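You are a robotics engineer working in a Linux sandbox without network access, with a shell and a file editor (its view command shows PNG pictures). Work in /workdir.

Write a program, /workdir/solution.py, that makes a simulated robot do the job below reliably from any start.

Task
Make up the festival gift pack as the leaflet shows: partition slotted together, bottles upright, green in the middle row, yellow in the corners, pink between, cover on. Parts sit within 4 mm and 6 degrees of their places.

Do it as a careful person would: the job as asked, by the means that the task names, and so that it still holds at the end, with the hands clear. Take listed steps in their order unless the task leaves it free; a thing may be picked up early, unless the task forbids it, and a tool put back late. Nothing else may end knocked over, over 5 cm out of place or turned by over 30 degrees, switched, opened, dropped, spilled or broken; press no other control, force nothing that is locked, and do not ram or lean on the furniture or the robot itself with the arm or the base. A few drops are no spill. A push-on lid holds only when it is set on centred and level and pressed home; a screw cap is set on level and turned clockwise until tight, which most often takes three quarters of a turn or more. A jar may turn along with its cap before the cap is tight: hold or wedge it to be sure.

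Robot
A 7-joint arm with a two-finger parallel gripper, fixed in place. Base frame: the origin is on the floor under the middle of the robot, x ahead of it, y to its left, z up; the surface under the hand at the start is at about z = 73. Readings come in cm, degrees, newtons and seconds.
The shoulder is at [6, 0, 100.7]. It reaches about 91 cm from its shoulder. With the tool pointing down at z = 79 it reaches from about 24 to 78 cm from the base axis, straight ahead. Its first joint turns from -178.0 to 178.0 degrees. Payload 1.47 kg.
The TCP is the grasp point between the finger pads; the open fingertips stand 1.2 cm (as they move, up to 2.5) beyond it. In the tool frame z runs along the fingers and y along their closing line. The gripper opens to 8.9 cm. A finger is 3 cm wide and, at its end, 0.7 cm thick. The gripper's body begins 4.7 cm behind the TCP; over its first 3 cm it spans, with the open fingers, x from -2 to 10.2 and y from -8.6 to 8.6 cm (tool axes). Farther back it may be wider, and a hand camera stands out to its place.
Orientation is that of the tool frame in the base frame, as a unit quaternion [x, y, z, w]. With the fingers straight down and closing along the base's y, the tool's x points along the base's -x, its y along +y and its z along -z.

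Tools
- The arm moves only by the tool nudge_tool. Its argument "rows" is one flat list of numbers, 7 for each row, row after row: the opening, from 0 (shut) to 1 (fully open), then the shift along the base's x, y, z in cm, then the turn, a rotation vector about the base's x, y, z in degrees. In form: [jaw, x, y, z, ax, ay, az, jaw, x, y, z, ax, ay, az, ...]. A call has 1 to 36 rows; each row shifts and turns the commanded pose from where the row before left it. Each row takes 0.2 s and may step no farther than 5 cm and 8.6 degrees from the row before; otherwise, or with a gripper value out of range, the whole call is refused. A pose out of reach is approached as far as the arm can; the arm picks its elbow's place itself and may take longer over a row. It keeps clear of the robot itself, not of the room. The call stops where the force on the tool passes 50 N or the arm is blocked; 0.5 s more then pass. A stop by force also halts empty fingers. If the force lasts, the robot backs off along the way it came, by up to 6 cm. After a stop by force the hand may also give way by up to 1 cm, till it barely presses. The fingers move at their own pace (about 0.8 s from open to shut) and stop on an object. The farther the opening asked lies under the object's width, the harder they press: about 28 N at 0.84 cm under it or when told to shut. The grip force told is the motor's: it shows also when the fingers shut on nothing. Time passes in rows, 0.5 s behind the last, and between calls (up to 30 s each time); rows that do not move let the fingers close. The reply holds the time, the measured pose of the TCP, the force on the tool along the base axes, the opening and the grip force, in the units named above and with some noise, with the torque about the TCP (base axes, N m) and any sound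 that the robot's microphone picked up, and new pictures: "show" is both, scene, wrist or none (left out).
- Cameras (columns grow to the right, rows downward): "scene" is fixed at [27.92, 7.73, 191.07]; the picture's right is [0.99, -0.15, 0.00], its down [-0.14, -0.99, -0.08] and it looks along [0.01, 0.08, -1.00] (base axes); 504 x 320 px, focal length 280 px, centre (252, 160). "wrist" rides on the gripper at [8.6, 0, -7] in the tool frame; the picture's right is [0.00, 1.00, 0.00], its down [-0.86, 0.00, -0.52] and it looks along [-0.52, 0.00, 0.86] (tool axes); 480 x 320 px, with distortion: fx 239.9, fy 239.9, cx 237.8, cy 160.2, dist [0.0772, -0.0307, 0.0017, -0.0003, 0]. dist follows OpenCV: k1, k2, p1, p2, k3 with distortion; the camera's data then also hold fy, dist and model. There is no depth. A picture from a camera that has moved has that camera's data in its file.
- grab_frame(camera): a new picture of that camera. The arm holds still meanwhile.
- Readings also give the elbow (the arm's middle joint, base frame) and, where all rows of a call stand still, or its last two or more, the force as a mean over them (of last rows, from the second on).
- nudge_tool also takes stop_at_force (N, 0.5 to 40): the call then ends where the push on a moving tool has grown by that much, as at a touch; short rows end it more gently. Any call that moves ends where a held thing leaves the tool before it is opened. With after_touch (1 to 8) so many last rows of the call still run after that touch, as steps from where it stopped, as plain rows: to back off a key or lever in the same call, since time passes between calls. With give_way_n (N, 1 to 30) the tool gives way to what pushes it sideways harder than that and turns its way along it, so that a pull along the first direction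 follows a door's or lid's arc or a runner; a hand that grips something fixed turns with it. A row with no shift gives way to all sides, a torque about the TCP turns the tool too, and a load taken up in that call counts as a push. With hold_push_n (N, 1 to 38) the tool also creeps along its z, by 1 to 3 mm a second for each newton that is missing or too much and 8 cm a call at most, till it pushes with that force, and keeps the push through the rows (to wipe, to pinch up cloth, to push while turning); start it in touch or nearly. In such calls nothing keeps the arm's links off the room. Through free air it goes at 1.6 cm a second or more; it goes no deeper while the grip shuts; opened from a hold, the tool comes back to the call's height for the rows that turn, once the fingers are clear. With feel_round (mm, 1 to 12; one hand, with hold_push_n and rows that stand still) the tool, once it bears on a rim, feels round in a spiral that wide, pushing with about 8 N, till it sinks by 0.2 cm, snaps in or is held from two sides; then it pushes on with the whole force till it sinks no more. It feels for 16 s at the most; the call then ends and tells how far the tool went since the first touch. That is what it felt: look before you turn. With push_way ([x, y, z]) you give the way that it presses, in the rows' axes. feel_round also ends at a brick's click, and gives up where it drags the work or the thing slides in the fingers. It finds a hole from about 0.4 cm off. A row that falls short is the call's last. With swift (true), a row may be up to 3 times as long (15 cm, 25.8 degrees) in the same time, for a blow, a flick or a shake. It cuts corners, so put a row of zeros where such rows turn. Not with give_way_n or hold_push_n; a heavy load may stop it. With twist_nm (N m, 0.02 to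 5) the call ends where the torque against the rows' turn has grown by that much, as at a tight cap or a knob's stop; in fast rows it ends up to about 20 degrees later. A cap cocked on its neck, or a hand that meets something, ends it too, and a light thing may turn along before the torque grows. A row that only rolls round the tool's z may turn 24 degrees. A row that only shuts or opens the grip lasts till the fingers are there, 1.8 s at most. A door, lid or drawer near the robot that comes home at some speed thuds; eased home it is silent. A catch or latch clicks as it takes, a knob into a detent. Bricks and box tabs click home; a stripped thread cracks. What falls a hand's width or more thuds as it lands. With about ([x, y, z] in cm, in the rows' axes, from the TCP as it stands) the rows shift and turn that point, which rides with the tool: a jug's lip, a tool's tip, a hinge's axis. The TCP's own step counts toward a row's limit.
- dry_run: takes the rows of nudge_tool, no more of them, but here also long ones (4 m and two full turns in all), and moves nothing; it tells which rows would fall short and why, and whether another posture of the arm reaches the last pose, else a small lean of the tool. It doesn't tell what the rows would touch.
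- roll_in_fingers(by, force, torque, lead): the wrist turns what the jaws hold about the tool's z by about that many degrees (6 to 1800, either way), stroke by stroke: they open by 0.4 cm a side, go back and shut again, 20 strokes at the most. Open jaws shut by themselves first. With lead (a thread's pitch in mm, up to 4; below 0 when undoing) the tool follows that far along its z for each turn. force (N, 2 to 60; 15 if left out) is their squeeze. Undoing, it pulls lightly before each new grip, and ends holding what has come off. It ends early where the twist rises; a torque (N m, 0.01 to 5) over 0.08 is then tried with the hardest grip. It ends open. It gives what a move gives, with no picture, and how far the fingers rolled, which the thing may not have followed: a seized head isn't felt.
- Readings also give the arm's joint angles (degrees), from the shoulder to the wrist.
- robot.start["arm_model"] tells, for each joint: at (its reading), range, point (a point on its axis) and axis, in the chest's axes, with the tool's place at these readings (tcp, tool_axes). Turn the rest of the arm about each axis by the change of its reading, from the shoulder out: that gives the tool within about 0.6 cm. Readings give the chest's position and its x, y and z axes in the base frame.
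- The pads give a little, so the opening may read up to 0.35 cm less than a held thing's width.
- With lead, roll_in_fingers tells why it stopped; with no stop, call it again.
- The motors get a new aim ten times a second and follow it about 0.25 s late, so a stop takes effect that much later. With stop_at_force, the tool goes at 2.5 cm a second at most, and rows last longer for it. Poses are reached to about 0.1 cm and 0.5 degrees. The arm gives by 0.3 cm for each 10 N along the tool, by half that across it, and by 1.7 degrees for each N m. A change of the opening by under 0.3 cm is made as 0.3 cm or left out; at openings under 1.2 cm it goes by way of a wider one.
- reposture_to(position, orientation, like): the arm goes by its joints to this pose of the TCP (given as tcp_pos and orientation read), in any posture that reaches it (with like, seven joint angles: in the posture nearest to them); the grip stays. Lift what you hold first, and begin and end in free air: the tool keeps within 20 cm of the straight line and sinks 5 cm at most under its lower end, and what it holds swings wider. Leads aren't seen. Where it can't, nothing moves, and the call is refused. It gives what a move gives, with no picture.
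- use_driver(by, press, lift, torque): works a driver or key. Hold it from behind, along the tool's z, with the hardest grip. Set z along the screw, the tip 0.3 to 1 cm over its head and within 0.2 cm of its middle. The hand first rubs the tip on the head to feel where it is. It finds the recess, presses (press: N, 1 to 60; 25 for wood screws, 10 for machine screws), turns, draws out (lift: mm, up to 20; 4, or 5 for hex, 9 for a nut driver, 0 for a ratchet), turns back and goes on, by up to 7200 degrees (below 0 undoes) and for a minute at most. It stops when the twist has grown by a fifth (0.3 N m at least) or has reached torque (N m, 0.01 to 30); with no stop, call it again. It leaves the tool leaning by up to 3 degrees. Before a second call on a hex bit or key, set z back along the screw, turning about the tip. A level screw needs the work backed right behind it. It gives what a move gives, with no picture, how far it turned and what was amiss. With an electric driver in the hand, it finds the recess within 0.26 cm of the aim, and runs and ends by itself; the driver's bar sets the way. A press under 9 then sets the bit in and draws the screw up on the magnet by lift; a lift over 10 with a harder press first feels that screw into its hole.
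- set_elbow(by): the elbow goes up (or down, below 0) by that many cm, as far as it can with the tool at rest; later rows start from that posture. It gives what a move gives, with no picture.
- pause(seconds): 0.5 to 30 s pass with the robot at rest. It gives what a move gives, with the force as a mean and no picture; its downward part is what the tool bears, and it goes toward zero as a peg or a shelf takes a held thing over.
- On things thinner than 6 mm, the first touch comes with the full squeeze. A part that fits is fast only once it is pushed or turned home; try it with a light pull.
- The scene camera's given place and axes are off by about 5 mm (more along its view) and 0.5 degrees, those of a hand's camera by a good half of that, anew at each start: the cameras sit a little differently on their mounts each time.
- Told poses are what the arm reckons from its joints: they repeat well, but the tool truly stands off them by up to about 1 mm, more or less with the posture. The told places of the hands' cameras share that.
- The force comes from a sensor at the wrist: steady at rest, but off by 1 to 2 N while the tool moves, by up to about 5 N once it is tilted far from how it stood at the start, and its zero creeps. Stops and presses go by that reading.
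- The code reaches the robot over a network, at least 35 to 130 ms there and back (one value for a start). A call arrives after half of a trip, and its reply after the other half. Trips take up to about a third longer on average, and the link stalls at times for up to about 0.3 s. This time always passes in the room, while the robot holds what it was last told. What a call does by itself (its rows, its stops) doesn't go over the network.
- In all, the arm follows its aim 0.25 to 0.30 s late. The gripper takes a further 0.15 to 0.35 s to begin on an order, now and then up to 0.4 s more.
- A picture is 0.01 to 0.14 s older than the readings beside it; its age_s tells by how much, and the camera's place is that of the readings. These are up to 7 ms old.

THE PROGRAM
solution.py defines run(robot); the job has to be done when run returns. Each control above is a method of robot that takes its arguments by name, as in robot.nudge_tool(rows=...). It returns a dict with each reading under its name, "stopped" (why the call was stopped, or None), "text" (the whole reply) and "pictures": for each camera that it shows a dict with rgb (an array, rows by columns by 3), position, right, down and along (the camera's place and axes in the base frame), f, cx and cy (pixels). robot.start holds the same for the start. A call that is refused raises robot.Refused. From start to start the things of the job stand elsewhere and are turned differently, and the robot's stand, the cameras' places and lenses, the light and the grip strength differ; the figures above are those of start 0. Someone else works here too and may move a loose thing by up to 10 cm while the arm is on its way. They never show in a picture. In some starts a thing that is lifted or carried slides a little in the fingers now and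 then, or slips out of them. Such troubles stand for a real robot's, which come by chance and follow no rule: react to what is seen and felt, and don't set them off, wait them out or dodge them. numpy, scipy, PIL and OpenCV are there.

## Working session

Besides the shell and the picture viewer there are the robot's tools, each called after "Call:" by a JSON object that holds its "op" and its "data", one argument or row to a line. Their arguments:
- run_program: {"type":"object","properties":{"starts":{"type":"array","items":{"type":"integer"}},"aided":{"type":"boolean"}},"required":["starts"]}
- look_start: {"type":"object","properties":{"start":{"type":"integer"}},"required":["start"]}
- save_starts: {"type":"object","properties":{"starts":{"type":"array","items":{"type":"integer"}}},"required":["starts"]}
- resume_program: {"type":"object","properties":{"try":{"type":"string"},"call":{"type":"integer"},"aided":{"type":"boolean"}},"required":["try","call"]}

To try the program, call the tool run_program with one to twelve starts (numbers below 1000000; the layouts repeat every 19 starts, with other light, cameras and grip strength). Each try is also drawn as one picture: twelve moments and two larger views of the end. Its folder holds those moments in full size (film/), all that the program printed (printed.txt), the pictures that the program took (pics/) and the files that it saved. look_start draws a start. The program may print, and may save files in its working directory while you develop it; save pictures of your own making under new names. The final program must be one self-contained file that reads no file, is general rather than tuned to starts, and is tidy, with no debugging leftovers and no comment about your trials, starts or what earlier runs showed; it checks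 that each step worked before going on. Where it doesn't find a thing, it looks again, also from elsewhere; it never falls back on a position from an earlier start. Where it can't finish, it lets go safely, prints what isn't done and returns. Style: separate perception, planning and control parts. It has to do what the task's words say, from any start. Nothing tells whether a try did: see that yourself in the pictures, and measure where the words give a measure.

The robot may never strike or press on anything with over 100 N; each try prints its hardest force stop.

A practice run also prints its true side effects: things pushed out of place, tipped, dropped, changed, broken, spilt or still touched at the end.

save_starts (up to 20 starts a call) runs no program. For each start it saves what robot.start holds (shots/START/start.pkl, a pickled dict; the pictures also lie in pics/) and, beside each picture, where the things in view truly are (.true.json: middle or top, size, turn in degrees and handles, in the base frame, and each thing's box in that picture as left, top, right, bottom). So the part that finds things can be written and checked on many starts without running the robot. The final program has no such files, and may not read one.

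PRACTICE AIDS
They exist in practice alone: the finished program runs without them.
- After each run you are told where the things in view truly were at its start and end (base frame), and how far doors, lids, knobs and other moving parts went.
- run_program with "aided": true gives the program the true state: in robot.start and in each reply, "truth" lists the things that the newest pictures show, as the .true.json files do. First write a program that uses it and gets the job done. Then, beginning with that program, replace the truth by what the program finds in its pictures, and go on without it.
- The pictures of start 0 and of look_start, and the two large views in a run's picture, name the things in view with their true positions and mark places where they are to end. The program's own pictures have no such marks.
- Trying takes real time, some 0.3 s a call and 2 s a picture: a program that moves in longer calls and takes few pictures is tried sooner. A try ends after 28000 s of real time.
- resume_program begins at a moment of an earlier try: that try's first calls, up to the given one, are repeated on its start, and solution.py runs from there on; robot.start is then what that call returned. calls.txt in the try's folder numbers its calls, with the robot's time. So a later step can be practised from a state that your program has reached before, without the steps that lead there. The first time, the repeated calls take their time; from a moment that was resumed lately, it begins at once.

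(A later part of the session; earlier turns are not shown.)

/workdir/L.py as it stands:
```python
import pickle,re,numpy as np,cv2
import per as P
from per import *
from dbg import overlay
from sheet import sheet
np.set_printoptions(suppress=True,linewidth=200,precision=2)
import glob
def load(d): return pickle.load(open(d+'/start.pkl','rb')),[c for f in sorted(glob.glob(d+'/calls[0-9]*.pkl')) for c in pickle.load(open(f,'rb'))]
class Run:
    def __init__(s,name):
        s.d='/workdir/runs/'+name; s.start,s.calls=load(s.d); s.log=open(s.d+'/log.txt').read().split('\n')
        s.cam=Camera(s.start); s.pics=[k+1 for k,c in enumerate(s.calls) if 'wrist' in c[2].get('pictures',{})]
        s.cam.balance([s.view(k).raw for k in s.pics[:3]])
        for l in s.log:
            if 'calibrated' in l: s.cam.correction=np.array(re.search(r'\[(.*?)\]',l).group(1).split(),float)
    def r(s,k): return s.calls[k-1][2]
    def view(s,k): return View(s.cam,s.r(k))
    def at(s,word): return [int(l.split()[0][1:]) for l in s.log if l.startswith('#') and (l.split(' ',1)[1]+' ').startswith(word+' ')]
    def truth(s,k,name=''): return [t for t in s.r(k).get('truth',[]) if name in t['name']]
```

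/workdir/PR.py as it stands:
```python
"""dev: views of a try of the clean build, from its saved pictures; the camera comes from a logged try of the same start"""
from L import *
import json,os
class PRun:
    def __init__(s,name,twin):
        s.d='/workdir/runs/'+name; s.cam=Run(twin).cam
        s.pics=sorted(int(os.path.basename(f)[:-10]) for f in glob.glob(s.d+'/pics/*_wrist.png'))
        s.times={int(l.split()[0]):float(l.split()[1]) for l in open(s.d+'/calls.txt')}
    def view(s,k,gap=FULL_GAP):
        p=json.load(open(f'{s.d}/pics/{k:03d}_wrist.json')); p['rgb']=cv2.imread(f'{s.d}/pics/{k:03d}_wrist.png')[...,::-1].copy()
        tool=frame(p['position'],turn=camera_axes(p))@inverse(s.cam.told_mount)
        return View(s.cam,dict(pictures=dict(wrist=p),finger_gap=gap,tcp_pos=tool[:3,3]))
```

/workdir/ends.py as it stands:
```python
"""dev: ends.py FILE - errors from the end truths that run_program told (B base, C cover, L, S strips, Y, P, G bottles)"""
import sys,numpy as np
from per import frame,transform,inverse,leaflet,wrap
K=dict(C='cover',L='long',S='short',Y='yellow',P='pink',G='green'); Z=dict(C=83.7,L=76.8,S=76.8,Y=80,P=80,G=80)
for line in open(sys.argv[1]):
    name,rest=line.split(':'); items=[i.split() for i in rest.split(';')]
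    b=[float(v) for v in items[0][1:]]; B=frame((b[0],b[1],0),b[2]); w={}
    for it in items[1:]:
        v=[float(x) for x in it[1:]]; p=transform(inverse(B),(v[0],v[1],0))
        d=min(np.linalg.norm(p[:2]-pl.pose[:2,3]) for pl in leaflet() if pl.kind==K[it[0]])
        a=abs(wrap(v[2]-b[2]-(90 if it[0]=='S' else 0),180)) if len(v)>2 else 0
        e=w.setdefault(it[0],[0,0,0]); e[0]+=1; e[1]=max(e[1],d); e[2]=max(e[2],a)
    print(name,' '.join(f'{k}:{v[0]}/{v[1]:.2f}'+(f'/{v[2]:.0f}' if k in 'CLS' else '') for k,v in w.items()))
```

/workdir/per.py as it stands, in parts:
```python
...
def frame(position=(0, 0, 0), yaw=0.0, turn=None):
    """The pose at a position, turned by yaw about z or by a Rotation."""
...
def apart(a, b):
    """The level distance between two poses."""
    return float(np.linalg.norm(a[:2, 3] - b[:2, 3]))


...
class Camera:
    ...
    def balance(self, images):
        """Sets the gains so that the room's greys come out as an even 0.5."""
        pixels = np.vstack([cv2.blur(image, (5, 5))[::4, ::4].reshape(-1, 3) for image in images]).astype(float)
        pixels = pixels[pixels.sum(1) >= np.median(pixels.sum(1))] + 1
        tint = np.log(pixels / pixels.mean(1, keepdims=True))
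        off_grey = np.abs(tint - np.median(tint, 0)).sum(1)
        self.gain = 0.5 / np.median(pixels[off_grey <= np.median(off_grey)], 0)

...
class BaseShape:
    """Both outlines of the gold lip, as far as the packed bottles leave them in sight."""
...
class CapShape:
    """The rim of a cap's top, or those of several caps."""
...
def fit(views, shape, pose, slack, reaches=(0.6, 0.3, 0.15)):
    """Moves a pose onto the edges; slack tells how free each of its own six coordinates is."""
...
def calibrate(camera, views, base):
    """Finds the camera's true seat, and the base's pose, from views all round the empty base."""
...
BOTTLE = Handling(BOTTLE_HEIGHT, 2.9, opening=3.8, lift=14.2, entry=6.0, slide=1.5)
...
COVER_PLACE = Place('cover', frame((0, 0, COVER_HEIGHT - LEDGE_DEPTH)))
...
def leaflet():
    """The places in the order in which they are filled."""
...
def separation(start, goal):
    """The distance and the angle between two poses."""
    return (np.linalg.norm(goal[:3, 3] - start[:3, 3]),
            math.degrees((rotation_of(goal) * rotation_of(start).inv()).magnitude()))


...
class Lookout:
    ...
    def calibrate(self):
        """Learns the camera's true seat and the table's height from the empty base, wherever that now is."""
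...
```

Call:
{"op": "run_program", "data": {
  "starts": [132,133,134,135,136,137,138,139,140,141]
}}

```text
start 132: the program ran to its end; ended at 911 s after 406 calls; force stops 0; side effects: none; picture: runs/079_start132/film.png
truly, at the start (base frame, cm): gift pack base middle [31.7, 44.0, 76.0], turned -154.0 degrees; gift pack cover middle [16.5, 69.5, 79.5], turned -55.0 degrees; long partition strip middle [5.8, 61.9, 76.8], turned -55.0 degrees; long partition strip middle [7.7, 63.2, 76.8], turned -55.0 degrees; short partition strip middle [0.2, 57.9, 76.8], turned -55.0 degrees; short partition strip middle [2.1, 59.3, 76.8], turned -55.0 degrees; short partition strip middle [3.9, 60.6, 76.8], turned -55.0 degrees; mango sherbet bottle middle [45.6, 16.3, 80.0], turned 69.0 degrees; rose sherbet bottle middle [51.0, 10.4, 80.0], turned 60.0 degrees; rose sherbet bottle middle [56.6, 15.4, 80.0], turned 42.0 degrees; mango sherbet bottle middle [51.3, 21.4, 80.0], turned 51.0 degrees; khus sherbet bottle middle [40.3, 22.2, 80.0], turned 15.0 degrees; khus sherbet bottle middle [45.9, 27.3, 80.0], turned 60.0 degrees; khus sherbet bottle middle [51.5, 32.4, 80.0], turned 42.0 degrees; khus sherbet bottle middle [57.2, 37.5, 80.0], turned 24.0 degrees; mango sherbet bottle middle [56.9, 26.5, 80.0], turned 33.0 degrees
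truly, at the end (base frame, cm): gift pack base middle [31.7, 44.0, 76.0], turned -154.0 degrees; gift pack cover middle [31.8, 44.1, 83.7], turned -154.0 degrees; long partition strip middle [30.6, 46.4, 76.8], turned -154.0 degrees; long partition strip middle [32.9, 41.7, 76.8], turned -154.0 degrees; short partition strip middle [31.7, 44.0, 76.8], turned -64.0 degrees; short partition strip middle [36.5, 46.4, 76.8], turned -64.0 degrees; short partition strip middle [27.0, 41.7, 76.8], turned -64.0 degrees; mango sherbet bottle middle [26.9, 35.7, 80.0], turned 106.0 degrees; rose sherbet bottle middle [31.7, 38.1, 80.0], turned 103.0 degrees; rose sherbet bottle middle [31.8, 49.9, 80.0], turned 89.0 degrees; mango sherbet bottle middle [22.3, 45.2, 80.0], turned 97.0 degrees; khus sherbet bottle middle [24.5, 40.4, 80.0], turned 48.0 degrees; khus sherbet bottle middle [29.4, 42.9, 80.0], turned 88.0 degrees; khus sherbet bottle middle [34.1, 45.2, 80.0], turned 66.0 degrees; khus sherbet bottle middle [38.8, 47.5, 80.0], turned 43.0 degrees; mango sherbet bottle middle [36.5, 52.3, 80.0], turned 68.0 degrees
The gift pack is made up.

start 133: the program ran to its end; ended at 968 s after 417 calls; force stops 0; side effects: none; picture: runs/079_start133/film.png
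truly, at the start (base frame, cm): gift pack base middle [31.3, 34.1, 76.0], turned 71.0 degrees; gift pack cover middle [16.3, 65.4, 79.5], turned -38.0 degrees; long partition strip middle [8.3, 55.0, 76.8], turned -38.0 degrees; long partition strip middle [9.7, 56.8, 76.8], turned -38.0 degrees; short partition strip middle [4.1, 49.6, 76.8], turned -38.0 degrees; short partition strip middle [5.5, 51.4, 76.8], turned -38.0 degrees; short partition strip middle [6.9, 53.2, 76.8], turned -38.0 degrees; mango sherbet bottle middle [49.2, 1.7, 80.0], turned 72.0 degrees; rose sherbet bottle middle [54.8, -4.0, 80.0], turned 63.0 degrees; rose sherbet bottle middle [60.3, 1.3, 80.0], turned 45.0 degrees; mango sherbet bottle middle [54.6, 7.0, 80.0], turned 54.0 degrees; khus sherbet bottle middle [41.6, 7.7, 80.0], turned -62.0 degrees; khus sherbet bottle middle [48.9, 14.6, 80.0], turned 51.0 degrees; khus sherbet bottle middle [54.5, 18.0, 80.0], turned 45.0 degrees; khus sherbet bottle middle [59.9, 23.4, 80.0], turned 27.0 degrees; mango sherbet bottle middle [60.1, 12.3, 80.0], turned 36.0 degrees
truly, at the end (base frame, cm): gift pack base middle [31.3, 34.2, 76.0], turned 71.0 degrees; gift pack cover middle [31.3, 34.1, 83.7], turned -109.0 degrees; long partition strip middle [28.8, 35.0, 76.8], turned -109.0 degrees; long partition strip middle [33.8, 33.3, 76.8], turned -109.0 degrees; short partition strip middle [31.3, 34.2, 76.8], turned 161.0 degrees; short partition strip middle [33.1, 39.2, 76.8], turned 161.0 degrees; short partition strip middle [29.5, 29.1, 76.8], turned 161.0 degrees; mango sherbet bottle middle [33.7, 24.9, 80.0], turned 111.0 degrees; rose sherbet bottle middle [35.4, 29.9, 80.0], turned 112.0 degrees; rose sherbet bottle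 middle [27.2, 38.4, 80.0], turned 105.0 degrees; mango sherbet bottle middle [23.6, 28.3, 80.0], turned 103.0 degrees; khus sherbet bottle middle [28.6, 26.6, 80.0], turned -24.0 degrees; khus sherbet bottle middle [30.4, 31.6, 80.0], turned 86.0 degrees; khus sherbet bottle middle [32.2, 36.7, 80.0], turned 78.0 degrees; khus sherbet bottle middle [33.9, 41.7, 80.0], turned 59.0 degrees; mango sherbet bottle middle [29.0, 43.4, 80.0], turned 86.0 degrees
The gift pack is made up.

start 134: the program ran to its end; ended at 1024 s after 438 calls; force stops 0; side effects: none; picture: runs/079_start134/film.png
truly, at the start (base frame, cm): gift pack base middle [30.6, 48.5, 76.0], turned -130.0 degrees; gift pack cover middle [13.9, 79.0, 79.5], turned -44.0 degrees; long partition strip middle [4.9, 69.5, 76.8], turned -44.0 degrees; long partition strip middle [6.5, 71.2, 76.8], turned -44.0 degrees; short partition strip middle [0.1, 64.5, 76.8], turned -44.0 degrees; short partition strip middle [1.7, 66.2, 76.8], turned -44.0 degrees; short partition strip middle [3.3, 67.9, 76.8], turned -44.0 degrees; mango sherbet bottle middle [45.9, 14.9, 80.0], turned 66.0 degrees; rose sherbet bottle middle [52.5, 8.5, 80.0], turned -124.0 degrees; rose sherbet bottle middle [56.8, 13.4, 80.0], turned 39.0 degrees; mango sherbet bottle middle [51.8, 19.7, 80.0], turned 48.0 degrees; khus sherbet bottle middle [40.9, 21.2, 80.0], turned 12.0 degrees; khus sherbet bottle middle [46.8, 25.9, 80.0], turned 57.0 degrees; khus sherbet bottle middle [52.8, 30.6, 80.0], turned 39.0 degrees; khus sherbet bottle middle [58.7, 35.4, 80.0], turned 21.0 degrees; mango sherbet bottle middle [57.8, 24.4, 80.0], turned 30.0 degrees
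truly, at the end (base frame, cm): gift pack base middle [30.6, 48.5, 76.0], turned -130.0 degrees; gift pack cover middle [30.4, 48.5, 83.7], turned -130.0 degrees; long partition strip middle [28.6, 50.2, 76.8], turned -130.0 degrees; long partition strip middle [32.6, 46.8, 76.8], turned -130.0 degrees; short partition strip middle [30.6, 48.5, 76.8], turned -40.0 degrees; short partition strip middle [34.0, 52.6, 76.8], turned -41.0 degrees; short partition strip middle [27.2, 44.5, 76.8], turned -40.0 degrees; mango sherbet bottle middle [29.5, 38.8, 80.0], turned 104.0 degrees; rose sherbet bottle middle [32.9, 42.9, 80.0], turned -77.0 degrees; rose sherbet bottle middle [24.9, 49.8, 80.0], turned 94.0 degrees; mango sherbet bottle middle [21.4, 45.7, 80.0], turned 96.0 degrees; khus sherbet bottle middle [25.5, 42.2, 80.0], turned 46.0 degrees; khus sherbet bottle middle [28.9, 46.4, 80.0], turned 89.0 degrees; khus sherbet bottle middle [32.3, 50.4, 80.0], turned 68.0 degrees; khus sherbet bottle middle [35.7, 54.6, 80.0], turned 49.0 degrees; mango sherbet bottle middle [31.8, 57.9, 80.0], turned 72.0 degrees
pink bottle: something is in the way over the pack
The gift pack is made up.

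start 135: the program ran to its end; ended at 1465 s after 629 calls; force stops 0; side effects: none; picture: runs/079_start135/film.png
truly, at the start (base frame, cm): gift pack base middle [45.7, -1.2, 76.0], turned -86.0 degrees; gift pack cover middle [53.4, 32.1, 79.5], turned -89.0 degrees; long partition strip middle [40.3, 31.9, 76.8], turned -89.0 degrees; long partition strip middle [42.6, 32.0, 76.8], turned -89.0 degrees; short partition strip middle [33.4, 31.9, 76.8], turned -89.0 degrees; short partition strip middle [35.7, 31.9, 76.8], turned -89.0 degrees; short partition strip middle [38.0, 31.9, 76.8], turned -89.0 degrees; mango sherbet bottle middle [33.8, -33.7, 80.0], turned 39.0 degrees; rose sherbet bottle middle [33.9, -43.0, 80.0], turned -175.0 degrees; rose sherbet bottle middle [42.9, -39.9, 80.0], turned 12.0 degrees; mango sherbet bottle middle [41.3, -32.1, 80.0], turned 21.0 degrees; khus sherbet bottle middle [32.2, -25.8, 80.0], turned -15.0 degrees; khus sherbet bottle middle [39.6, -24.3, 80.0], turned 30.0 degrees; khus sherbet bottle middle [47.0, -22.7, 80.0], turned 12.0 degrees; khus sherbet bottle middle [54.5, -21.1, 80.0], turned -6.0 degrees; mango sherbet bottle middle [48.7, -30.5, 80.0], turned 3.0 degrees
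truly, at the end (base frame, cm): gift pack base middle [45.8, -1.2, 76.0], turned -86.0 degrees; gift pack cover middle [45.7, -1.3, 83.7], turned -86.0 degrees; long partition strip middle [43.1, -1.5, 76.8], turned 94.0 degrees; short partition strip middle [45.4, 4.0, 76.8], turned -176.0 degrees; short partition strip middle [46.2, -6.5, 76.8], turned -175.0 degrees; mango sherbet bottle middle [40.8, -9.6, 80.0], turned 73.0 degrees; rose sherbet bottle middle [40.6, -4.4, 80.0], turned -125.0 degrees; rose sherbet bottle middle [51.2, -3.6, 80.0], turned 55.0 degrees; mango sherbet bottle middle [39.6, 6.3, 80.0], turned 74.0 degrees; khus sherbet bottle middle [46.3, -9.1, 80.0], turned 15.0 degrees; khus sherbet bottle middle [45.2, 6.7, 80.0], turned 75.0 degrees; khus sherbet bottle middle [45.5, 1.3, 80.0], turned 45.0 degrees; khus sherbet bottle middle [45.8, -3.8, 80.0], turned 12.0 degrees; mango sherbet bottle middle [50.4, 7.1, 80.0], turned 47.0 degrees; rose sherbet bottle middle [40.2, 1.1, 80.0], turned -147.0 degrees; rose sherbet bottle middle [50.8, 1.8, 80.0], turned 77.0 degrees
long strip: the part slipped out of the fingers
short strip: the part slipped out of the fingers
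short strip: no short strip stands in the rack
short strip: no short strip stands in the rack
short strip: the fingers could not take the fallen strip as it lay
green bottle: the part slipped out of the fingers
The gift pack is made up.

start 136: the program ran to its end; ended at 941 s after 411 calls; force stops 0; side effects: none; picture: runs/079_start136/film.png
truly, at the start (base frame, cm): gift pack base middle [32.9, 51.5, 76.0], turned 107.0 degrees; gift pack cover middle [14.8, 80.3, 79.5], turned -39.0 degrees; long partition strip middle [6.6, 70.1, 76.8], turned -39.0 degrees; long partition strip middle [8.0, 71.9, 76.8], turned -39.0 degrees; short partition strip middle [2.3, 64.7, 76.8], turned -39.0 degrees; short partition strip middle [3.7, 66.5, 76.8], turned -39.0 degrees; short partition strip middle [5.2, 68.3, 76.8], turned -39.0 degrees; mango sherbet bottle middle [44.6, 20.2, 80.0], turned 20.0 degrees; rose sherbet bottle middle [50.6, 13.6, 80.0], turned 57.0 degrees; rose sherbet bottle middle [56.5, 18.4, 80.0], turned 39.0 degrees; mango sherbet bottle middle [51.4, 24.6, 80.0], turned 48.0 degrees; khus sherbet bottle middle [40.4, 26.0, 80.0], turned 12.0 degrees; khus sherbet bottle middle [46.3, 30.8, 80.0], turned 57.0 degrees; khus sherbet bottle middle [52.2, 35.6, 80.0], turned 39.0 degrees; khus sherbet bottle middle [56.5, 40.9, 80.0], turned -122.0 degrees; mango sherbet bottle middle [57.1, 31.4, 80.0], turned -140.0 degrees
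truly, at the end (base frame, cm): gift pack base middle [32.9, 51.5, 76.0], turned 107.0 degrees; gift pack cover middle [32.9, 51.4, 83.7], turned -72.0 degrees; long partition strip middle [30.3, 50.6, 76.8], turned -73.0 degrees; short partition strip middle [34.5, 46.3, 76.8], turned -163.0 degrees; short partition strip middle [31.3, 56.5, 76.8], turned -163.0 degrees; mango sherbet bottle middle [25.5, 57.5, 80.0], turned 64.0 degrees; rose sherbet bottle middle [27.1, 52.5, 80.0], turned 109.0 degrees; rose sherbet bottle middle [37.2, 55.5, 80.0], turned 81.0 degrees; mango sherbet bottle middle [40.3, 45.4, 80.0], turned 73.0 degrees; khus sherbet bottle middle [35.2, 43.9, 80.0], turned 31.0 degrees; khus sherbet bottle middle [32.1, 54.0, 80.0], turned 84.0 degrees; khus sherbet bottle middle [33.7, 49.0, 80.0], turned 63.0 degrees; khus sherbet bottle middle [30.6, 59.0, 80.0], turned -93.0 degrees; mango sherbet bottle middle [35.6, 60.6, 80.0], turned -108.0 degrees; rose sherbet bottle middle [38.9, 50.5, 80.0], turned 56.0 degrees; rose sherbet bottle middle [28.6, 47.3, 80.0], turned 107.0 degrees
The gift pack is made up.

start 137: the program ran to its end; ended at 932 s after 408 calls; force stops 0; side effects: none; picture: runs/079_start137/film.png
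truly, at the start (base frame, cm): gift pack base middle [30.3, 38.8, 76.0], turned -145.0 degrees; gift pack cover middle [18.5, 64.2, 79.5], turned -47.0 degrees; long partition strip middle [8.8, 55.4, 76.8], turned -47.0 degrees; long partition strip middle [10.5, 56.9, 76.8], turned -47.0 degrees; short partition strip middle [3.8, 50.7, 76.8], turned -47.0 degrees; short partition strip middle [5.4, 52.2, 76.8], turned -47.0 degrees; short partition strip middle [7.1, 53.8, 76.8], turned -47.0 degrees; mango sherbet bottle middle [53.8, -0.3, 80.0], turned 82.0 degrees; rose sherbet bottle middle [60.3, -4.9, 80.0], turned 73.0 degrees; rose sherbet bottle middle [64.7, 1.4, 80.0], turned 55.0 degrees; mango sherbet bottle middle [58.1, 5.9, 80.0], turned 64.0 degrees; khus sherbet bottle middle [47.2, 4.2, 80.0], turned 28.0 degrees; khus sherbet bottle middle [51.5, 10.5, 80.0], turned 73.0 degrees; khus sherbet bottle middle [55.8, 16.7, 80.0], turned 55.0 degrees; khus sherbet bottle middle [60.2, 23.0, 80.0], turned 37.0 degrees; mango sherbet bottle middle [62.4, 12.2, 80.0], turned 46.0 degrees
truly, at the end (base frame, cm): gift pack base middle [30.3, 38.8, 76.0], turned -145.0 degrees; gift pack cover middle [30.3, 38.8, 83.7], turned -144.0 degrees; long partition strip middle [28.8, 41.0, 76.8], turned -145.0 degrees; long partition strip middle [31.9, 36.7, 76.8], turned -145.0 degrees; short partition strip middle [30.3, 38.8, 76.8], turned -55.0 degrees; short partition strip middle [34.7, 41.9, 76.8], turned -55.0 degrees; short partition strip middle [26.0, 35.8, 76.8], turned -54.0 degrees; mango sherbet bottle middle [39.8, 38.9, 80.0], turned 132.0 degrees; rose sherbet bottle middle [35.6, 35.9, 80.0], turned 130.0 degrees; rose sherbet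 bottle middle [31.1, 32.9, 80.0], turned 106.0 degrees; mango sherbet bottle middle [27.0, 29.8, 80.0], turned 114.0 degrees; khus sherbet bottle middle [36.8, 43.4, 80.0], turned 77.0 degrees; khus sherbet bottle middle [23.7, 34.2, 80.0], turned 123.0 degrees; khus sherbet bottle middle [28.1, 37.2, 80.0], turned 96.0 degrees; khus sherbet bottle middle [32.5, 40.3, 80.0], turned 71.0 degrees; mango sherbet bottle middle [20.7, 38.4, 80.0], turned 103.0 degrees
The gift pack is made up.

start 138: the program ran to its end; ended at 1047 s after 455 calls; force stops 0; side effects: none; picture: runs/079_start138/film.png
truly, at the start (base frame, cm): gift pack base middle [43.1, 45.7, 76.0], turned -143.0 degrees; gift pack cover middle [23.2, 69.7, 79.5], turned -44.0 degrees; long partition strip middle [14.1, 60.4, 76.8], turned -44.0 degrees; long partition strip middle [15.7, 62.0, 76.8], turned -44.0 degrees; short partition strip middle [9.2, 55.5, 76.8], turned -44.0 degrees; short partition strip middle [10.9, 57.1, 76.8], turned -44.0 degrees; short partition strip middle [12.5, 58.7, 76.8], turned -44.0 degrees; mango sherbet bottle middle [53.0, 16.7, 80.0], turned 76.0 degrees; rose sherbet bottle middle [58.4, 9.9, 80.0], turned 126.0 degrees; rose sherbet bottle middle [64.0, 17.1, 80.0], turned 49.0 degrees; mango sherbet bottle middle [58.0, 22.4, 80.0], turned 58.0 degrees; khus sherbet bottle middle [47.0, 22.0, 80.0], turned 22.0 degrees; khus sherbet bottle middle [52.0, 27.7, 80.0], turned 67.0 degrees; khus sherbet bottle middle [57.0, 33.4, 80.0], turned 49.0 degrees; khus sherbet bottle middle [62.0, 39.1, 80.0], turned 31.0 degrees; mango sherbet bottle middle [63.0, 28.1, 80.0], turned 40.0 degrees
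truly, at the end (base frame, cm): gift pack base middle [43.0, 45.7, 76.0], turned -143.0 degrees; gift pack cover middle [43.0, 45.6, 83.7], turned -143.0 degrees; long partition strip middle [41.5, 47.8, 76.8], turned -143.0 degrees; long partition strip middle [44.7, 43.6, 76.8], turned -143.0 degrees; short partition strip middle [43.1, 45.7, 76.8], turned -53.0 degrees; short partition strip middle [47.3, 48.8, 76.8], turned -53.0 degrees; short partition strip middle [38.8, 42.5, 76.8], turned -53.0 degrees; mango sherbet bottle middle [52.5, 46.2, 80.0], turned 101.0 degrees; rose sherbet bottle middle [48.3, 43.0, 80.0], turned 161.0 degrees; rose sherbet bottle middle [42.0, 51.5, 80.0], turned 87.0 degrees; mango sherbet bottle middle [46.2, 54.6, 80.0], turned 89.0 degrees; khus sherbet bottle middle [49.4, 50.4, 80.0], turned 41.0 degrees; khus sherbet bottle middle [45.1, 47.2, 80.0], turned 86.0 degrees; khus sherbet bottle middle [40.8, 44.1, 80.0], turned 68.0 degrees; khus sherbet bottle middle [36.5, 40.9, 80.0], turned 49.0 degrees; mango sherbet bottle middle [33.4, 45.1, 80.0], turned 70.0 degrees
yellow bottle: the part slipped out of the fingers
The gift pack is made up.

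start 139: the program ran to its end; ended at 955 s after 407 calls; force stops 0; side effects: none; picture: runs/079_start139/film.png
truly, at the start (base frame, cm): gift pack base middle [33.3, 37.3, 76.0], turned 41.0 degrees; gift pack cover middle [15.6, 65.8, 79.5], turned -45.0 degrees; long partition strip middle [6.3, 56.6, 76.8], turned -45.0 degrees; long partition strip middle [7.9, 58.2, 76.8], turned -45.0 degrees; short partition strip middle [1.4, 51.7, 76.8], turned -45.0 degrees; short partition strip middle [3.0, 53.3, 76.8], turned -45.0 degrees; short partition strip middle [4.7, 55.0, 76.8], turned -45.0 degrees; mango sherbet bottle middle [47.6, 6.8, 80.0], turned 74.0 degrees; rose sherbet bottle middle [53.9, -0.4, 80.0], turned 155.0 degrees; rose sherbet bottle middle [58.6, 7.0, 80.0], turned 47.0 degrees; mango sherbet bottle middle [52.7, 12.4, 80.0], turned 56.0 degrees; khus sherbet bottle middle [41.7, 12.2, 80.0], turned 20.0 degrees; khus sherbet bottle middle [46.8, 17.8, 80.0], turned 65.0 degrees; khus sherbet bottle middle [51.9, 23.4, 80.0], turned 47.0 degrees; khus sherbet bottle middle [57.1, 29.0, 80.0], turned 29.0 degrees; mango sherbet bottle middle [57.8, 18.0, 80.0], turned 38.0 degrees
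truly, at the end (base frame, cm): gift pack base middle [33.3, 37.3, 76.0], turned 41.0 degrees; gift pack cover middle [33.3, 37.3, 83.7], turned -139.0 degrees; long partition strip middle [35.1, 35.3, 76.8], turned -139.0 degrees; short partition strip middle [37.4, 40.8, 76.8], turned -49.0 degrees; short partition strip middle [29.4, 33.8, 76.8], turned -49.0 degrees; mango sherbet bottle middle [42.7, 38.5, 80.0], turned 111.0 degrees; rose sherbet bottle middle [38.9, 35.1, 80.0], turned -157.0 degrees; rose sherbet bottle middle [31.9, 43.1, 80.0], turned 100.0 degrees; mango sherbet bottle middle [35.9, 46.5, 80.0], turned 100.0 degrees; khus sherbet bottle middle [39.3, 42.5, 80.0], turned 54.0 degrees; khus sherbet bottle middle [35.4, 39.1, 80.0], turned 95.0 degrees; khus sherbet bottle middle [31.3, 35.6, 80.0], turned 75.0 degrees; khus sherbet bottle middle [27.3, 32.0, 80.0], turned 57.0 degrees; mango sherbet bottle middle [23.7, 35.9, 80.0], turned 83.0 degrees; rose sherbet bottle middle [27.9, 39.6, 80.0], turned 79.0 degrees; rose sherbet bottle middle [34.9, 31.6, 80.0], turned 108.0 degrees
The gift pack is made up.

start 140: the program ran to its end; ended at 1187 s after 517 calls; force stops 0; side effects: none; picture: runs/079_start140/film.png
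truly, at the start (base frame, cm): gift pack base middle [40.9, 34.5, 76.0], turned -134.0 degrees; gift pack cover middle [28.0, 64.9, 79.5], turned -63.0 degrees; long partition strip middle [16.3, 58.9, 76.8], turned -63.0 degrees; long partition strip middle [18.4, 60.0, 76.8], turned -63.0 degrees; short partition strip middle [10.2, 55.8, 76.8], turned -63.0 degrees; short partition strip middle [12.3, 56.8, 76.8], turned -63.0 degrees; short partition strip middle [14.3, 57.9, 76.8], turned -63.0 degrees; mango sherbet bottle middle [57.6, 4.7, 80.0], turned -44.0 degrees; rose sherbet bottle middle [63.5, 0.8, 80.0], turned 59.0 degrees; rose sherbet bottle middle [69.3, 5.8, 80.0], turned 41.0 degrees; mango sherbet bottle middle [64.0, 11.9, 80.0], turned 50.0 degrees; khus sherbet bottle middle [53.0, 12.9, 80.0], turned 14.0 degrees; khus sherbet bottle middle [58.7, 17.9, 80.0], turned 59.0 degrees; khus sherbet bottle middle [64.5, 22.9, 80.0], turned 41.0 degrees; khus sherbet bottle middle [70.2, 27.9, 80.0], turned 23.0 degrees; mango sherbet bottle middle [69.7, 16.9, 80.0], turned 32.0 degrees
truly, at the end (base frame, cm): gift pack base middle [40.9, 34.5, 76.0], turned -134.0 degrees; gift pack cover middle [40.8, 34.5, 83.7], turned -134.0 degrees; long partition strip middle [42.8, 32.7, 76.8], turned -134.0 degrees; short partition strip middle [44.6, 38.4, 76.8], turned 136.0 degrees; short partition strip middle [37.2, 30.7, 76.8], turned 136.0 degrees; mango sherbet bottle middle [39.0, 25.2, 80.0], turned -12.0 degrees; rose sherbet bottle middle [38.8, 40.1, 80.0], turned 112.0 degrees; rose sherbet bottle middle [35.3, 36.1, 80.0], turned 88.0 degrees; mango sherbet bottle middle [31.5, 32.3, 80.0], turned 91.0 degrees; khus sherbet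 bottle middle [42.7, 36.4, 80.0], turned 40.0 degrees; khus sherbet bottle middle [38.9, 32.7, 80.0], turned 85.0 degrees; khus sherbet bottle middle [35.3, 28.7, 80.0], turned 69.0 degrees; khus sherbet bottle middle [46.3, 40.2, 80.0], turned 42.0 degrees; mango sherbet bottle middle [42.5, 43.9, 80.0], turned 68.0 degrees; rose sherbet bottle middle [42.9, 28.9, 80.0], turned 53.0 degrees; rose sherbet bottle middle [46.6, 32.9, 80.0], turned 98.0 degrees
long strip: the part slipped out of the fingers
long strip: the part slipped out of the fingers
yellow bottle: the part slipped out of the fingers
The gift pack is made up.

start 141: the program ran to its end; ended at 899 s after 406 calls; force stops 0; side effects: none; picture: runs/079_start141/film.png
truly, at the start (base frame, cm): gift pack base middle [56.9, 15.6, 76.0], turned -16.0 degrees; gift pack cover middle [61.3, 47.9, 79.5], turned 79.0 degrees; long partition strip middle [47.6, 46.3, 76.8], turned -102.0 degrees; long partition strip middle [49.9, 45.8, 76.8], turned -102.0 degrees; short partition strip middle [40.9, 47.7, 76.8], turned -102.0 degrees; short partition strip middle [43.1, 47.2, 76.8], turned -102.0 degrees; short partition strip middle [45.4, 46.7, 76.8], turned -102.0 degrees; mango sherbet bottle middle [41.8, -11.6, 80.0], turned 20.0 degrees; rose sherbet bottle middle [40.9, -19.6, 80.0], turned 11.0 degrees; rose sherbet bottle middle [48.5, -20.5, 80.0], turned -7.0 degrees; mango sherbet bottle middle [49.4, -12.5, 80.0], turned 2.0 degrees; khus sherbet bottle middle [42.8, -3.7, 80.0], turned -34.0 degrees; khus sherbet bottle middle [50.3, -4.6, 80.0], turned 11.0 degrees; khus sherbet bottle middle [57.9, -5.4, 80.0], turned -7.0 degrees; khus sherbet bottle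 middle [65.4, -6.3, 80.0], turned -25.0 degrees; mango sherbet bottle middle [56.9, -13.4, 80.0], turned -16.0 degrees
truly, at the end (base frame, cm): gift pack base middle [56.9, 15.6, 76.0], turned -16.0 degrees; gift pack cover middle [56.9, 15.6, 83.7], turned -16.0 degrees; long partition strip middle [56.2, 13.0, 76.8], turned 164.0 degrees; short partition strip middle [62.0, 14.1, 76.8], turned -106.0 degrees; short partition strip middle [51.8, 17.1, 76.8], turned -106.0 degrees; mango sherbet bottle middle [62.9, 8.2, 80.0], turned 46.0 degrees; rose sherbet bottle middle [57.9, 9.6, 80.0], turned 53.0 degrees; rose sherbet bottle middle [61.0, 19.9, 80.0], turned 40.0 degrees; mango sherbet bottle middle [66.0, 18.4, 80.0], turned 36.0 degrees; khus sherbet bottle middle [64.5, 13.3, 80.0], turned -15.0 degrees; khus sherbet bottle middle [59.4, 14.8, 80.0], turned 33.0 degrees; khus sherbet bottle middle [54.4, 16.3, 80.0], turned 19.0 degrees; khus sherbet bottle middle [49.3, 17.8, 80.0], turned 4.0 degrees; mango sherbet bottle middle [50.7, 22.8, 80.0], turned 26.0 degrees; rose sherbet bottle middle [55.9, 21.3, 80.0], turned 22.0 degrees; rose sherbet bottle middle [52.9, 11.1, 80.0], turned 57.0 degrees
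The gift pack is made up.
```

```bash
cd /workdir; cat > v/e079.txt <<'E'
132:B 31.7 44.0 -154;C 31.8 44.1 -154;L 30.6 46.4 -154;L 32.9 41.7 -154;S 31.7 44.0 -64;S 36.5 46.4 -64;S 27.0 41.7 -64;Y 26.9 35.7;P 31.7 38.1;P 31.8 49.9;Y 22.3 45.2;G 24.5 40.4;G 29.4 42.9;G 34.1 45.2;G 38.8 47.5;Y 36.5 52.3
133:B 31.3 34.2 71;C 31.3 34.1 -109;L 28.8 35.0 -109;L 33.8 33.3 -109;S 31.3 34.2 161;S 33.1 39.2 161;S 29.5 29.1 161;Y 33.7 24.9;P 35.4 29.9;P 27.2 38.4;Y 23.6 28.3;G 28.6 26.6;G 30.4 31.6;G 32.2 36.7;G 33.9 41.7;Y 29.0 43.4
134:B 30.6 48.5 -130;C 30.4 48.5 -130;L 28.6 50.2 -130;L 32.6 46.8 -130;S 30.6 48.5 -40;S 34.0 52.6 -41;S 27.2 44.5 -40;Y 29.5 38.8;P 32.9 42.9;P 24.9 49.8;Y 21.4 45.7;G 25.5 42.2;G 28.9 46.4;G 32.3 50.4;G 35.7 54.6;Y 31.8 57.9
135:B 45.8 -1.2 -86;C 45.7 -1.3 -86;L 43.1 -1.5 94;S 45.4 4.0 -176;S 46.2 -6.5 -175;Y 40.8 -9.6;P 40.6 -4.4;P 51.2 -3.6;Y 39.6 6.3;G 46.3 -9.1;G 45.2 6.7;G 45.5 1.3;G 45.8 -3.8;Y 50.4 7.1;P 40.2 1.1;P 50.8 1.8
136:B 32.9 51.5 107;C 32.9 51.4 -72;L 30.3 50.6 -73;S 34.5 46.3 -163;S 31.3 56.5 -163;Y 25.5 57.5;P 27.1 52.5;P 37.2 55.5;Y 40.3 45.4;G 35.2 43.9;G 32.1 54.0;G 33.7 49.0;G 30.6 59.0;Y 35.6 60.6;P 38.9 50.5;P 28.6 47.3
137:B 30.3 38.8 -145;C 30.3 38.8 -144;L 28.8 41.0 -145;L 31.9 36.7 -145;S 30.3 38.8 -55;S 34.7 41.9 -55;S 26.0 35.8 -54;Y 39.8 38.9;P 35.6 35.9;P 31.1 32.9;Y 27.0 29.8;G 36.8 43.4;G 23.7 34.2;G 28.1 37.2;G 32.5 40.3;Y 20.7 38.4
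138:B 43.0 45.7 -143;C 43.0 45.6 -143;L 41.5 47.8 -143;L 44.7 43.6 -143;S 43.1 45.7 -53;S 47.3 48.8 -53;S 38.8 42.5 -53;Y 52.5 46.2;P 48.3 43.0;P 42.0 51.5;Y 46.2 54.6;G 49.4 50.4;G 45.1 47.2;G 40.8 44.1;G 36.5 40.9;Y 33.4 45.1
139:B 33.3 37.3 41;C 33.3 37.3 -139;L 35.1 35.3 -139;S 37.4 40.8 -49;S 29.4 33.8 -49;Y 42.7 38.5;P 38.9 35.1;P 31.9 43.1;Y 35.9 46.5;G 39.3 42.5;G 35.4 39.1;G 31.3 35.6;G 27.3 32.0;Y 23.7 35.9;P 27.9 39.6;P 34.9 31.6
140:B 40.9 34.5 -134;C 40.8 34.5 -134;L 42.8 32.7 -134;S 44.6 38.4 136;S 37.2 30.7 136;Y 39.0 25.2;P 38.8 40.1;P 35.3 36.1;Y 31.5 32.3;G 42.7 36.4;G 38.9 32.7;G 35.3 28.7;G 46.3 40.2;Y 42.5 43.9;P 42.9 28.9;P 46.6 32.9
141:B 56.9 15.6 -16;C 56.9 15.6 -16;L 56.2 13.0 164;S 62.0 14.1 -106;S 51.8 17.1 -106;Y 62.9 8.2;P 57.9 9.6;P 61.0 19.9;Y 66.0 18.4;G 64.5 13.3;G 59.4 14.8;G 54.4 16.3;G 49.3 17.8;Y 50.7 22.8;P 55.9 21.3;P 52.9 11.1
E
python ends.py v/e079.txt
python - <<'E'
import glob,cv2,numpy as np
ims=[]
for s in range(132,142):
    f=sorted(glob.glob(f'runs/079_start{s}/pics/*_wrist.png'),key=lambda p:int(p.split('/')[-1].split('_')[0]))
    im=cv2.imread(f[-2]); cv2.putText(im,str(s),(6,24),0,0.8,(0,0,255),2); ims.append(im)
ims+= [np.zeros_like(ims[0])]*2
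cv2.imwrite('v/a.png',np.vstack([np.hstack(ims[k:k+3]) for k in range(0,12,3)]))
E
ls runs/079_start134/pics | grep png | sed 's/_wrist.png//' | tail -50 | tr '\n' ' '
```

```text
132 C:1/0.14/0 L:2/0.09/0 S:3/0.08/0 Y:3/0.10 P:2/0.06 G:4/0.13
133 C:1/0.10/0 L:2/0.06/0 S:3/0.12/0 Y:3/0.15 P:2/0.08 G:4/0.14
134 C:1/0.20/0 L:2/0.03/0 S:3/0.06/1 Y:3/0.21 P:2/0.17 G:4/0.21
135 C:1/0.14/0 L:1/0.13/0 S:2/0.09/1 Y:3/0.36 P:4/0.21 G:4/0.19
136 C:1/0.10/1 L:1/0.14/0 S:2/0.14/0 Y:3/0.07 P:4/0.16 G:4/0.11
137 C:1/0.00/1 L:2/0.11/0 S:3/0.08/1 Y:3/0.20 P:2/0.12 G:4/0.10
138 C:1/0.10/0 L:2/0.11/0 S:3/0.11/0 Y:3/0.12 P:2/0.08 G:4/0.15
139 C:1/0.00/0 L:1/0.06/0 S:2/0.10/0 Y:3/0.22 P:4/0.14 G:4/0.12
140 C:1/0.10/0 L:1/0.04/0 S:2/0.09/0 Y:3/0.21 P:4/0.18 G:4/0.19
141 C:1/0.00/0 L:1/0.06/0 S:2/0.04/0 Y:3/0.21 P:4/0.20 G:4/0.12
344 345 348 349 353 362 363 365 366 370 379 380 382 383 387 396 397 399 400 404 413 414 416 417 421 433 434 436 437 439 440 441 443 444 449 450 458 459 461 462 466 475 476 478 479 481 482 486 494 495 
```

View /workdir/v/a.png

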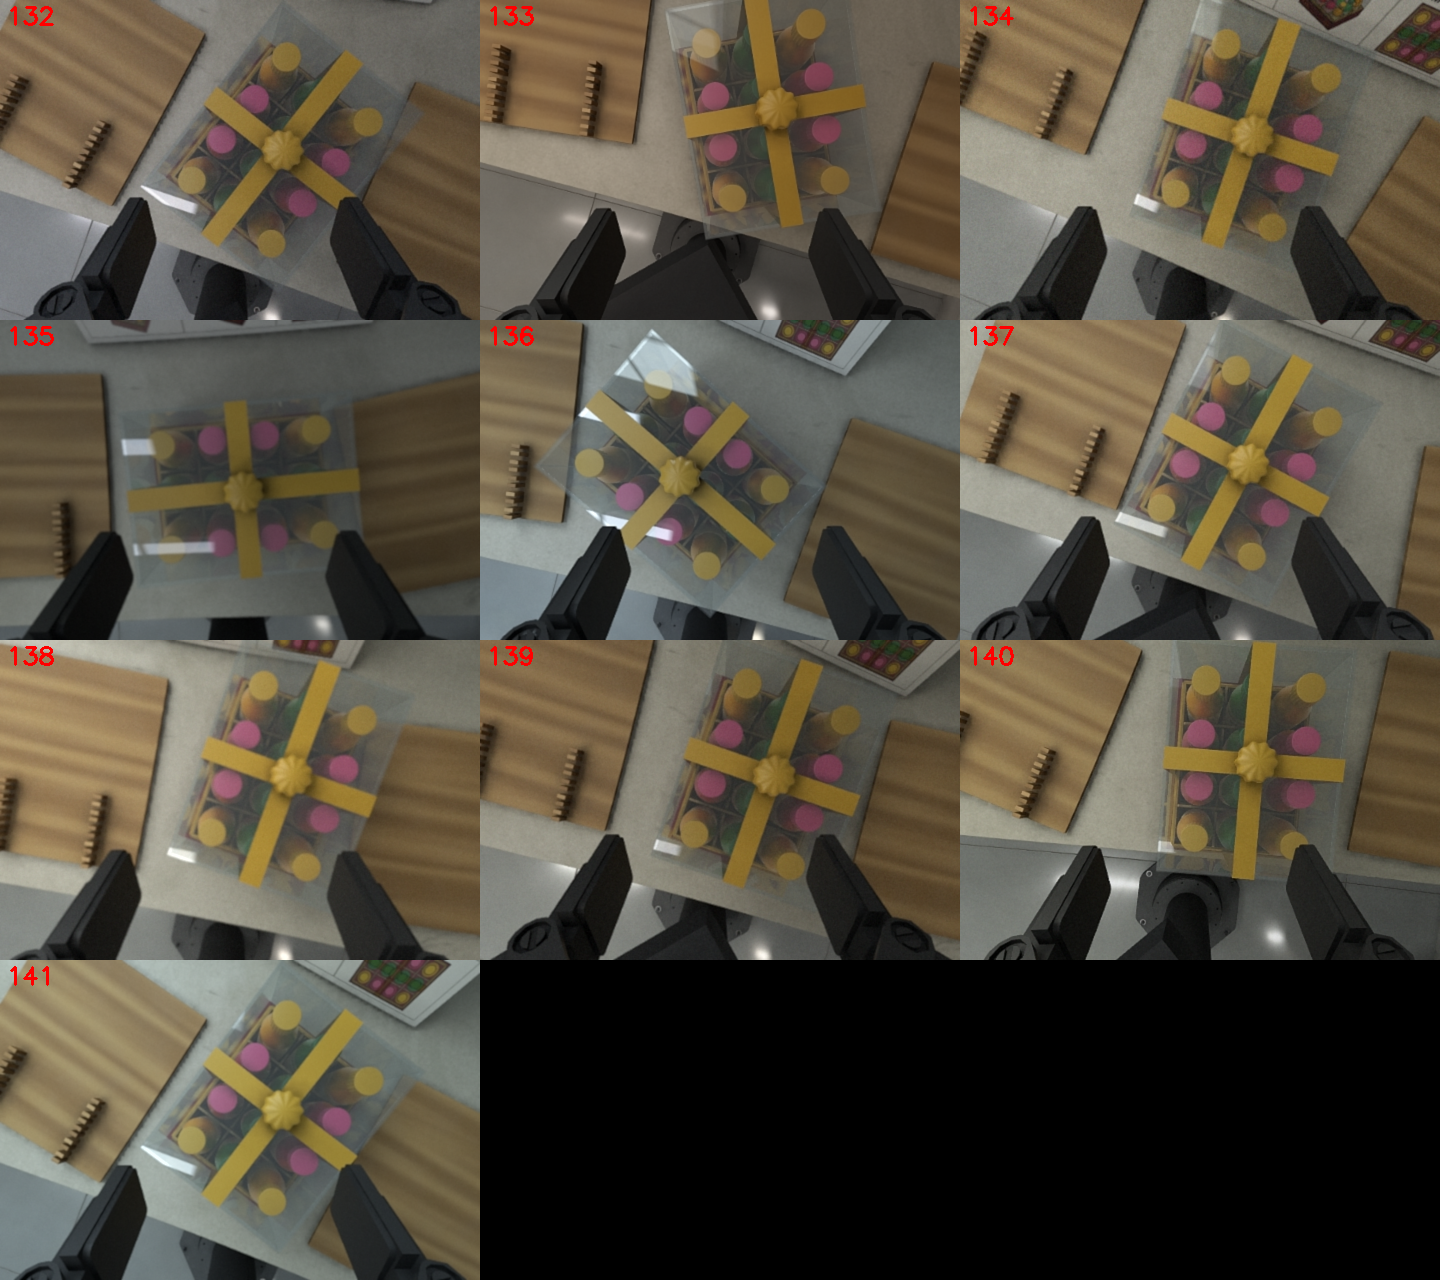

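```bash
cd /workdir; cat > t105.py <<'E'
from PR import *
import sys
class Own(PRun):
    def __init__(s,name,base):
        s.d='/workdir/runs/'+name
        s.pics=sorted(int(os.path.basename(f)[:-10]) for f in glob.glob(s.d+'/pics/*_wrist.png'))
        s.cam=Run('067_start126').cam; s.cam.correction=np.zeros(6)
        p=json.load(open(f'{s.d}/pics/000_wrist.json'))
        s.cam.focal=np.array([p['f'],p['fy']]); s.cam.centre=np.array([p['cx'],p['cy']])-.5; s.cam.distortion=np.array(p['dist'])
        s.cam.balance([s.view(k).raw for k in s.pics[1:4]])
cells=[p for p in leaflet() if p.handling is BOTTLE]
for line in open('v/e079.txt'):
    n,rest=line.split(':'); b=[float(x) for x in rest.split(';')[0].split()[1:]]
    base=frame((b[0],b[1],79.05),b[2]); R=Own('079_start'+n,base)
    # the calibration views: the first run of seven that show the empty base
    best=None
    for i in range(4,10):
        R.cam.correction=np.zeros(6)
        f=calibrate(R.cam,[R.view(k) for k in R.pics[i:i+7]],base)
        if best is None or f.support*f.matches>best[0]: best=(f.support*f.matches,R.cam.correction.copy(),f)
    R.cam.correction=best[1]; base=best[2].pose
    vs=[R.view(k) for k in R.pics[-7:-5]]
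    fb=fit(vs,BaseShape([c.pose for c in cells]),base,(0.5,0.5,0,0,0,2)); B=fb.pose
    before=[apart(fit(vs,CapShape(),B@c.pose,(.5,.5,0,0,0,0),(0.4,0.2)).pose,B@c.pose) for c in cells]
    ve=[R.view(k) for k in R.pics[-2:]]
    cov=fit(ve,CoverShape,B@COVER_PLACE.pose,(0.3,0.3,0.5,2,2,2))
    for v in ve: v.cover=cov.pose
    after=[]
    for c in cells:
        f=fit(ve,CapShape(),B@c.pose,(.5,.5,0,0,0,0),(0.4,0.2)); after.append(apart(f.pose,B@c.pose) if f.matches>30 else np.nan)
    print(n,'cal %.2f base %.2f'%(best[2].support,fb.support),'before',np.round(before,2),'\n    covered',np.round(after,2),'cover',np.round(separation(cov.pose,B@COVER_PLACE.pose),2))
E
python t105.py
python - <<'E'
import cv2,numpy as np
ims=[]
for k in (439,440,441,443,444,449):
    im=cv2.imread(f'/workdir/runs/079_start134/pics/{k}_wrist.png'); cv2.putText(im,str(k),(6,24),0,0.8,(0,0,255),2); ims.append(im)
for k in (416,417,421,433,434,436):
    im=cv2.imread(f'/workdir/runs/079_start134/pics/{k}_wrist.png'); cv2.putText(im,str(k),(6,24),0,0.8,(0,0,255),2); ims.append(im)
ims=ims[6:]+ims[:6]
cv2.imwrite('/workdir/v/a.png',np.vstack([np.hstack(ims[k:k+3]) for k in range(0,12,3)]))
E
```

```text
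132 cal 0.94 base 0.81 before [0.03 0.09 0.14 0.09 0.1  0.05 0.05 0.1  0.07 0.02 0.04 0.08] 
    covered [ nan  nan  nan  nan 0.1  0.05 0.07 0.08 0.11 0.02 0.05 0.12] cover [0.14 0.26]
133 cal 0.95 base 0.72 before [0.1  0.1  0.1  0.06 0.03 0.05 0.07 0.09 0.13 0.04 0.08 0.09] 
    covered [ nan  nan  nan  nan 0.03 0.05 0.07 0.08 0.13 0.04 0.06 0.11] cover [0.05 0.17]
134 cal 0.97 base 0.68 before [0.07 0.11 0.05 0.1  0.03 0.09 0.13 0.07 0.08 0.03 0.06 0.15] 
    covered [ nan  nan  nan  nan 0.05 0.1  0.15 0.07 0.1  0.04 0.07 0.16] cover [0.09 0.33]
135 cal 0.95 base 0.77 before [0.05 0.1  0.06 0.07 0.02 0.09 0.17 0.13 0.03 0.1  0.09 0.09] 
    covered [ nan  nan  nan  nan 0.   0.09 0.17 0.14 0.04 0.12 0.12 0.11] cover [0.03 0.38]
136 cal 0.99 base 0.86 before [0.09 0.05 0.08 0.12 0.04 0.05 0.02 0.04 0.05 0.09 0.11 0.07] 
    covered [ nan  nan  nan  nan 0.07 0.07 0.05 0.07 0.08 0.13 0.15 0.08] cover [0.12 0.42]
137 cal 0.94 base 0.75 before [0.07 0.04 0.1  0.08 0.09 0.11 0.05 0.01 0.05 0.06 0.16 0.05] 
    covered [ nan  nan  nan  nan 0.06 0.1  0.06 0.03 0.07 0.06 0.19 0.04] cover [0.07 0.38]
138 cal 0.95 base 0.68 before [0.08 0.07 0.04 0.19 0.16 0.17 0.09 0.02 0.1  0.09 0.05 0.11] 
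    covered [ nan  nan  nan  nan 0.15 0.17 0.07 0.01 0.12 0.1  0.09 0.12] cover [0.04 0.37]
139 cal 0.99 base 0.79 before [0.06 0.05 0.02 0.07 0.13 0.04 0.11 0.19 0.11 0.1  0.09 0.12] 
    covered [ nan  nan  nan  nan 0.13 0.14 0.08 0.1  0.13 0.17 0.11 0.19] cover [0.07 0.3 ]
140 cal 0.96 base 0.77 before [0.07 0.17 0.05 0.03 0.   0.16 0.08 0.12 0.17 0.06 0.1  0.17] 
    covered [ nan  nan  nan  nan 0.19 0.21 0.03 0.11 0.2  0.06 0.12 0.14] cover [0.06 0.22]
141 cal 0.94 base 0.85 before [0.1  0.06 0.13 0.02 0.06 0.04 0.05 0.15 0.1  0.14 0.09 0.08] 
    covered [ nan  nan  nan  nan 0.04 0.03 0.04 0.13 0.08 0.15 0.07 0.08] cover [0.07 0.44]
```

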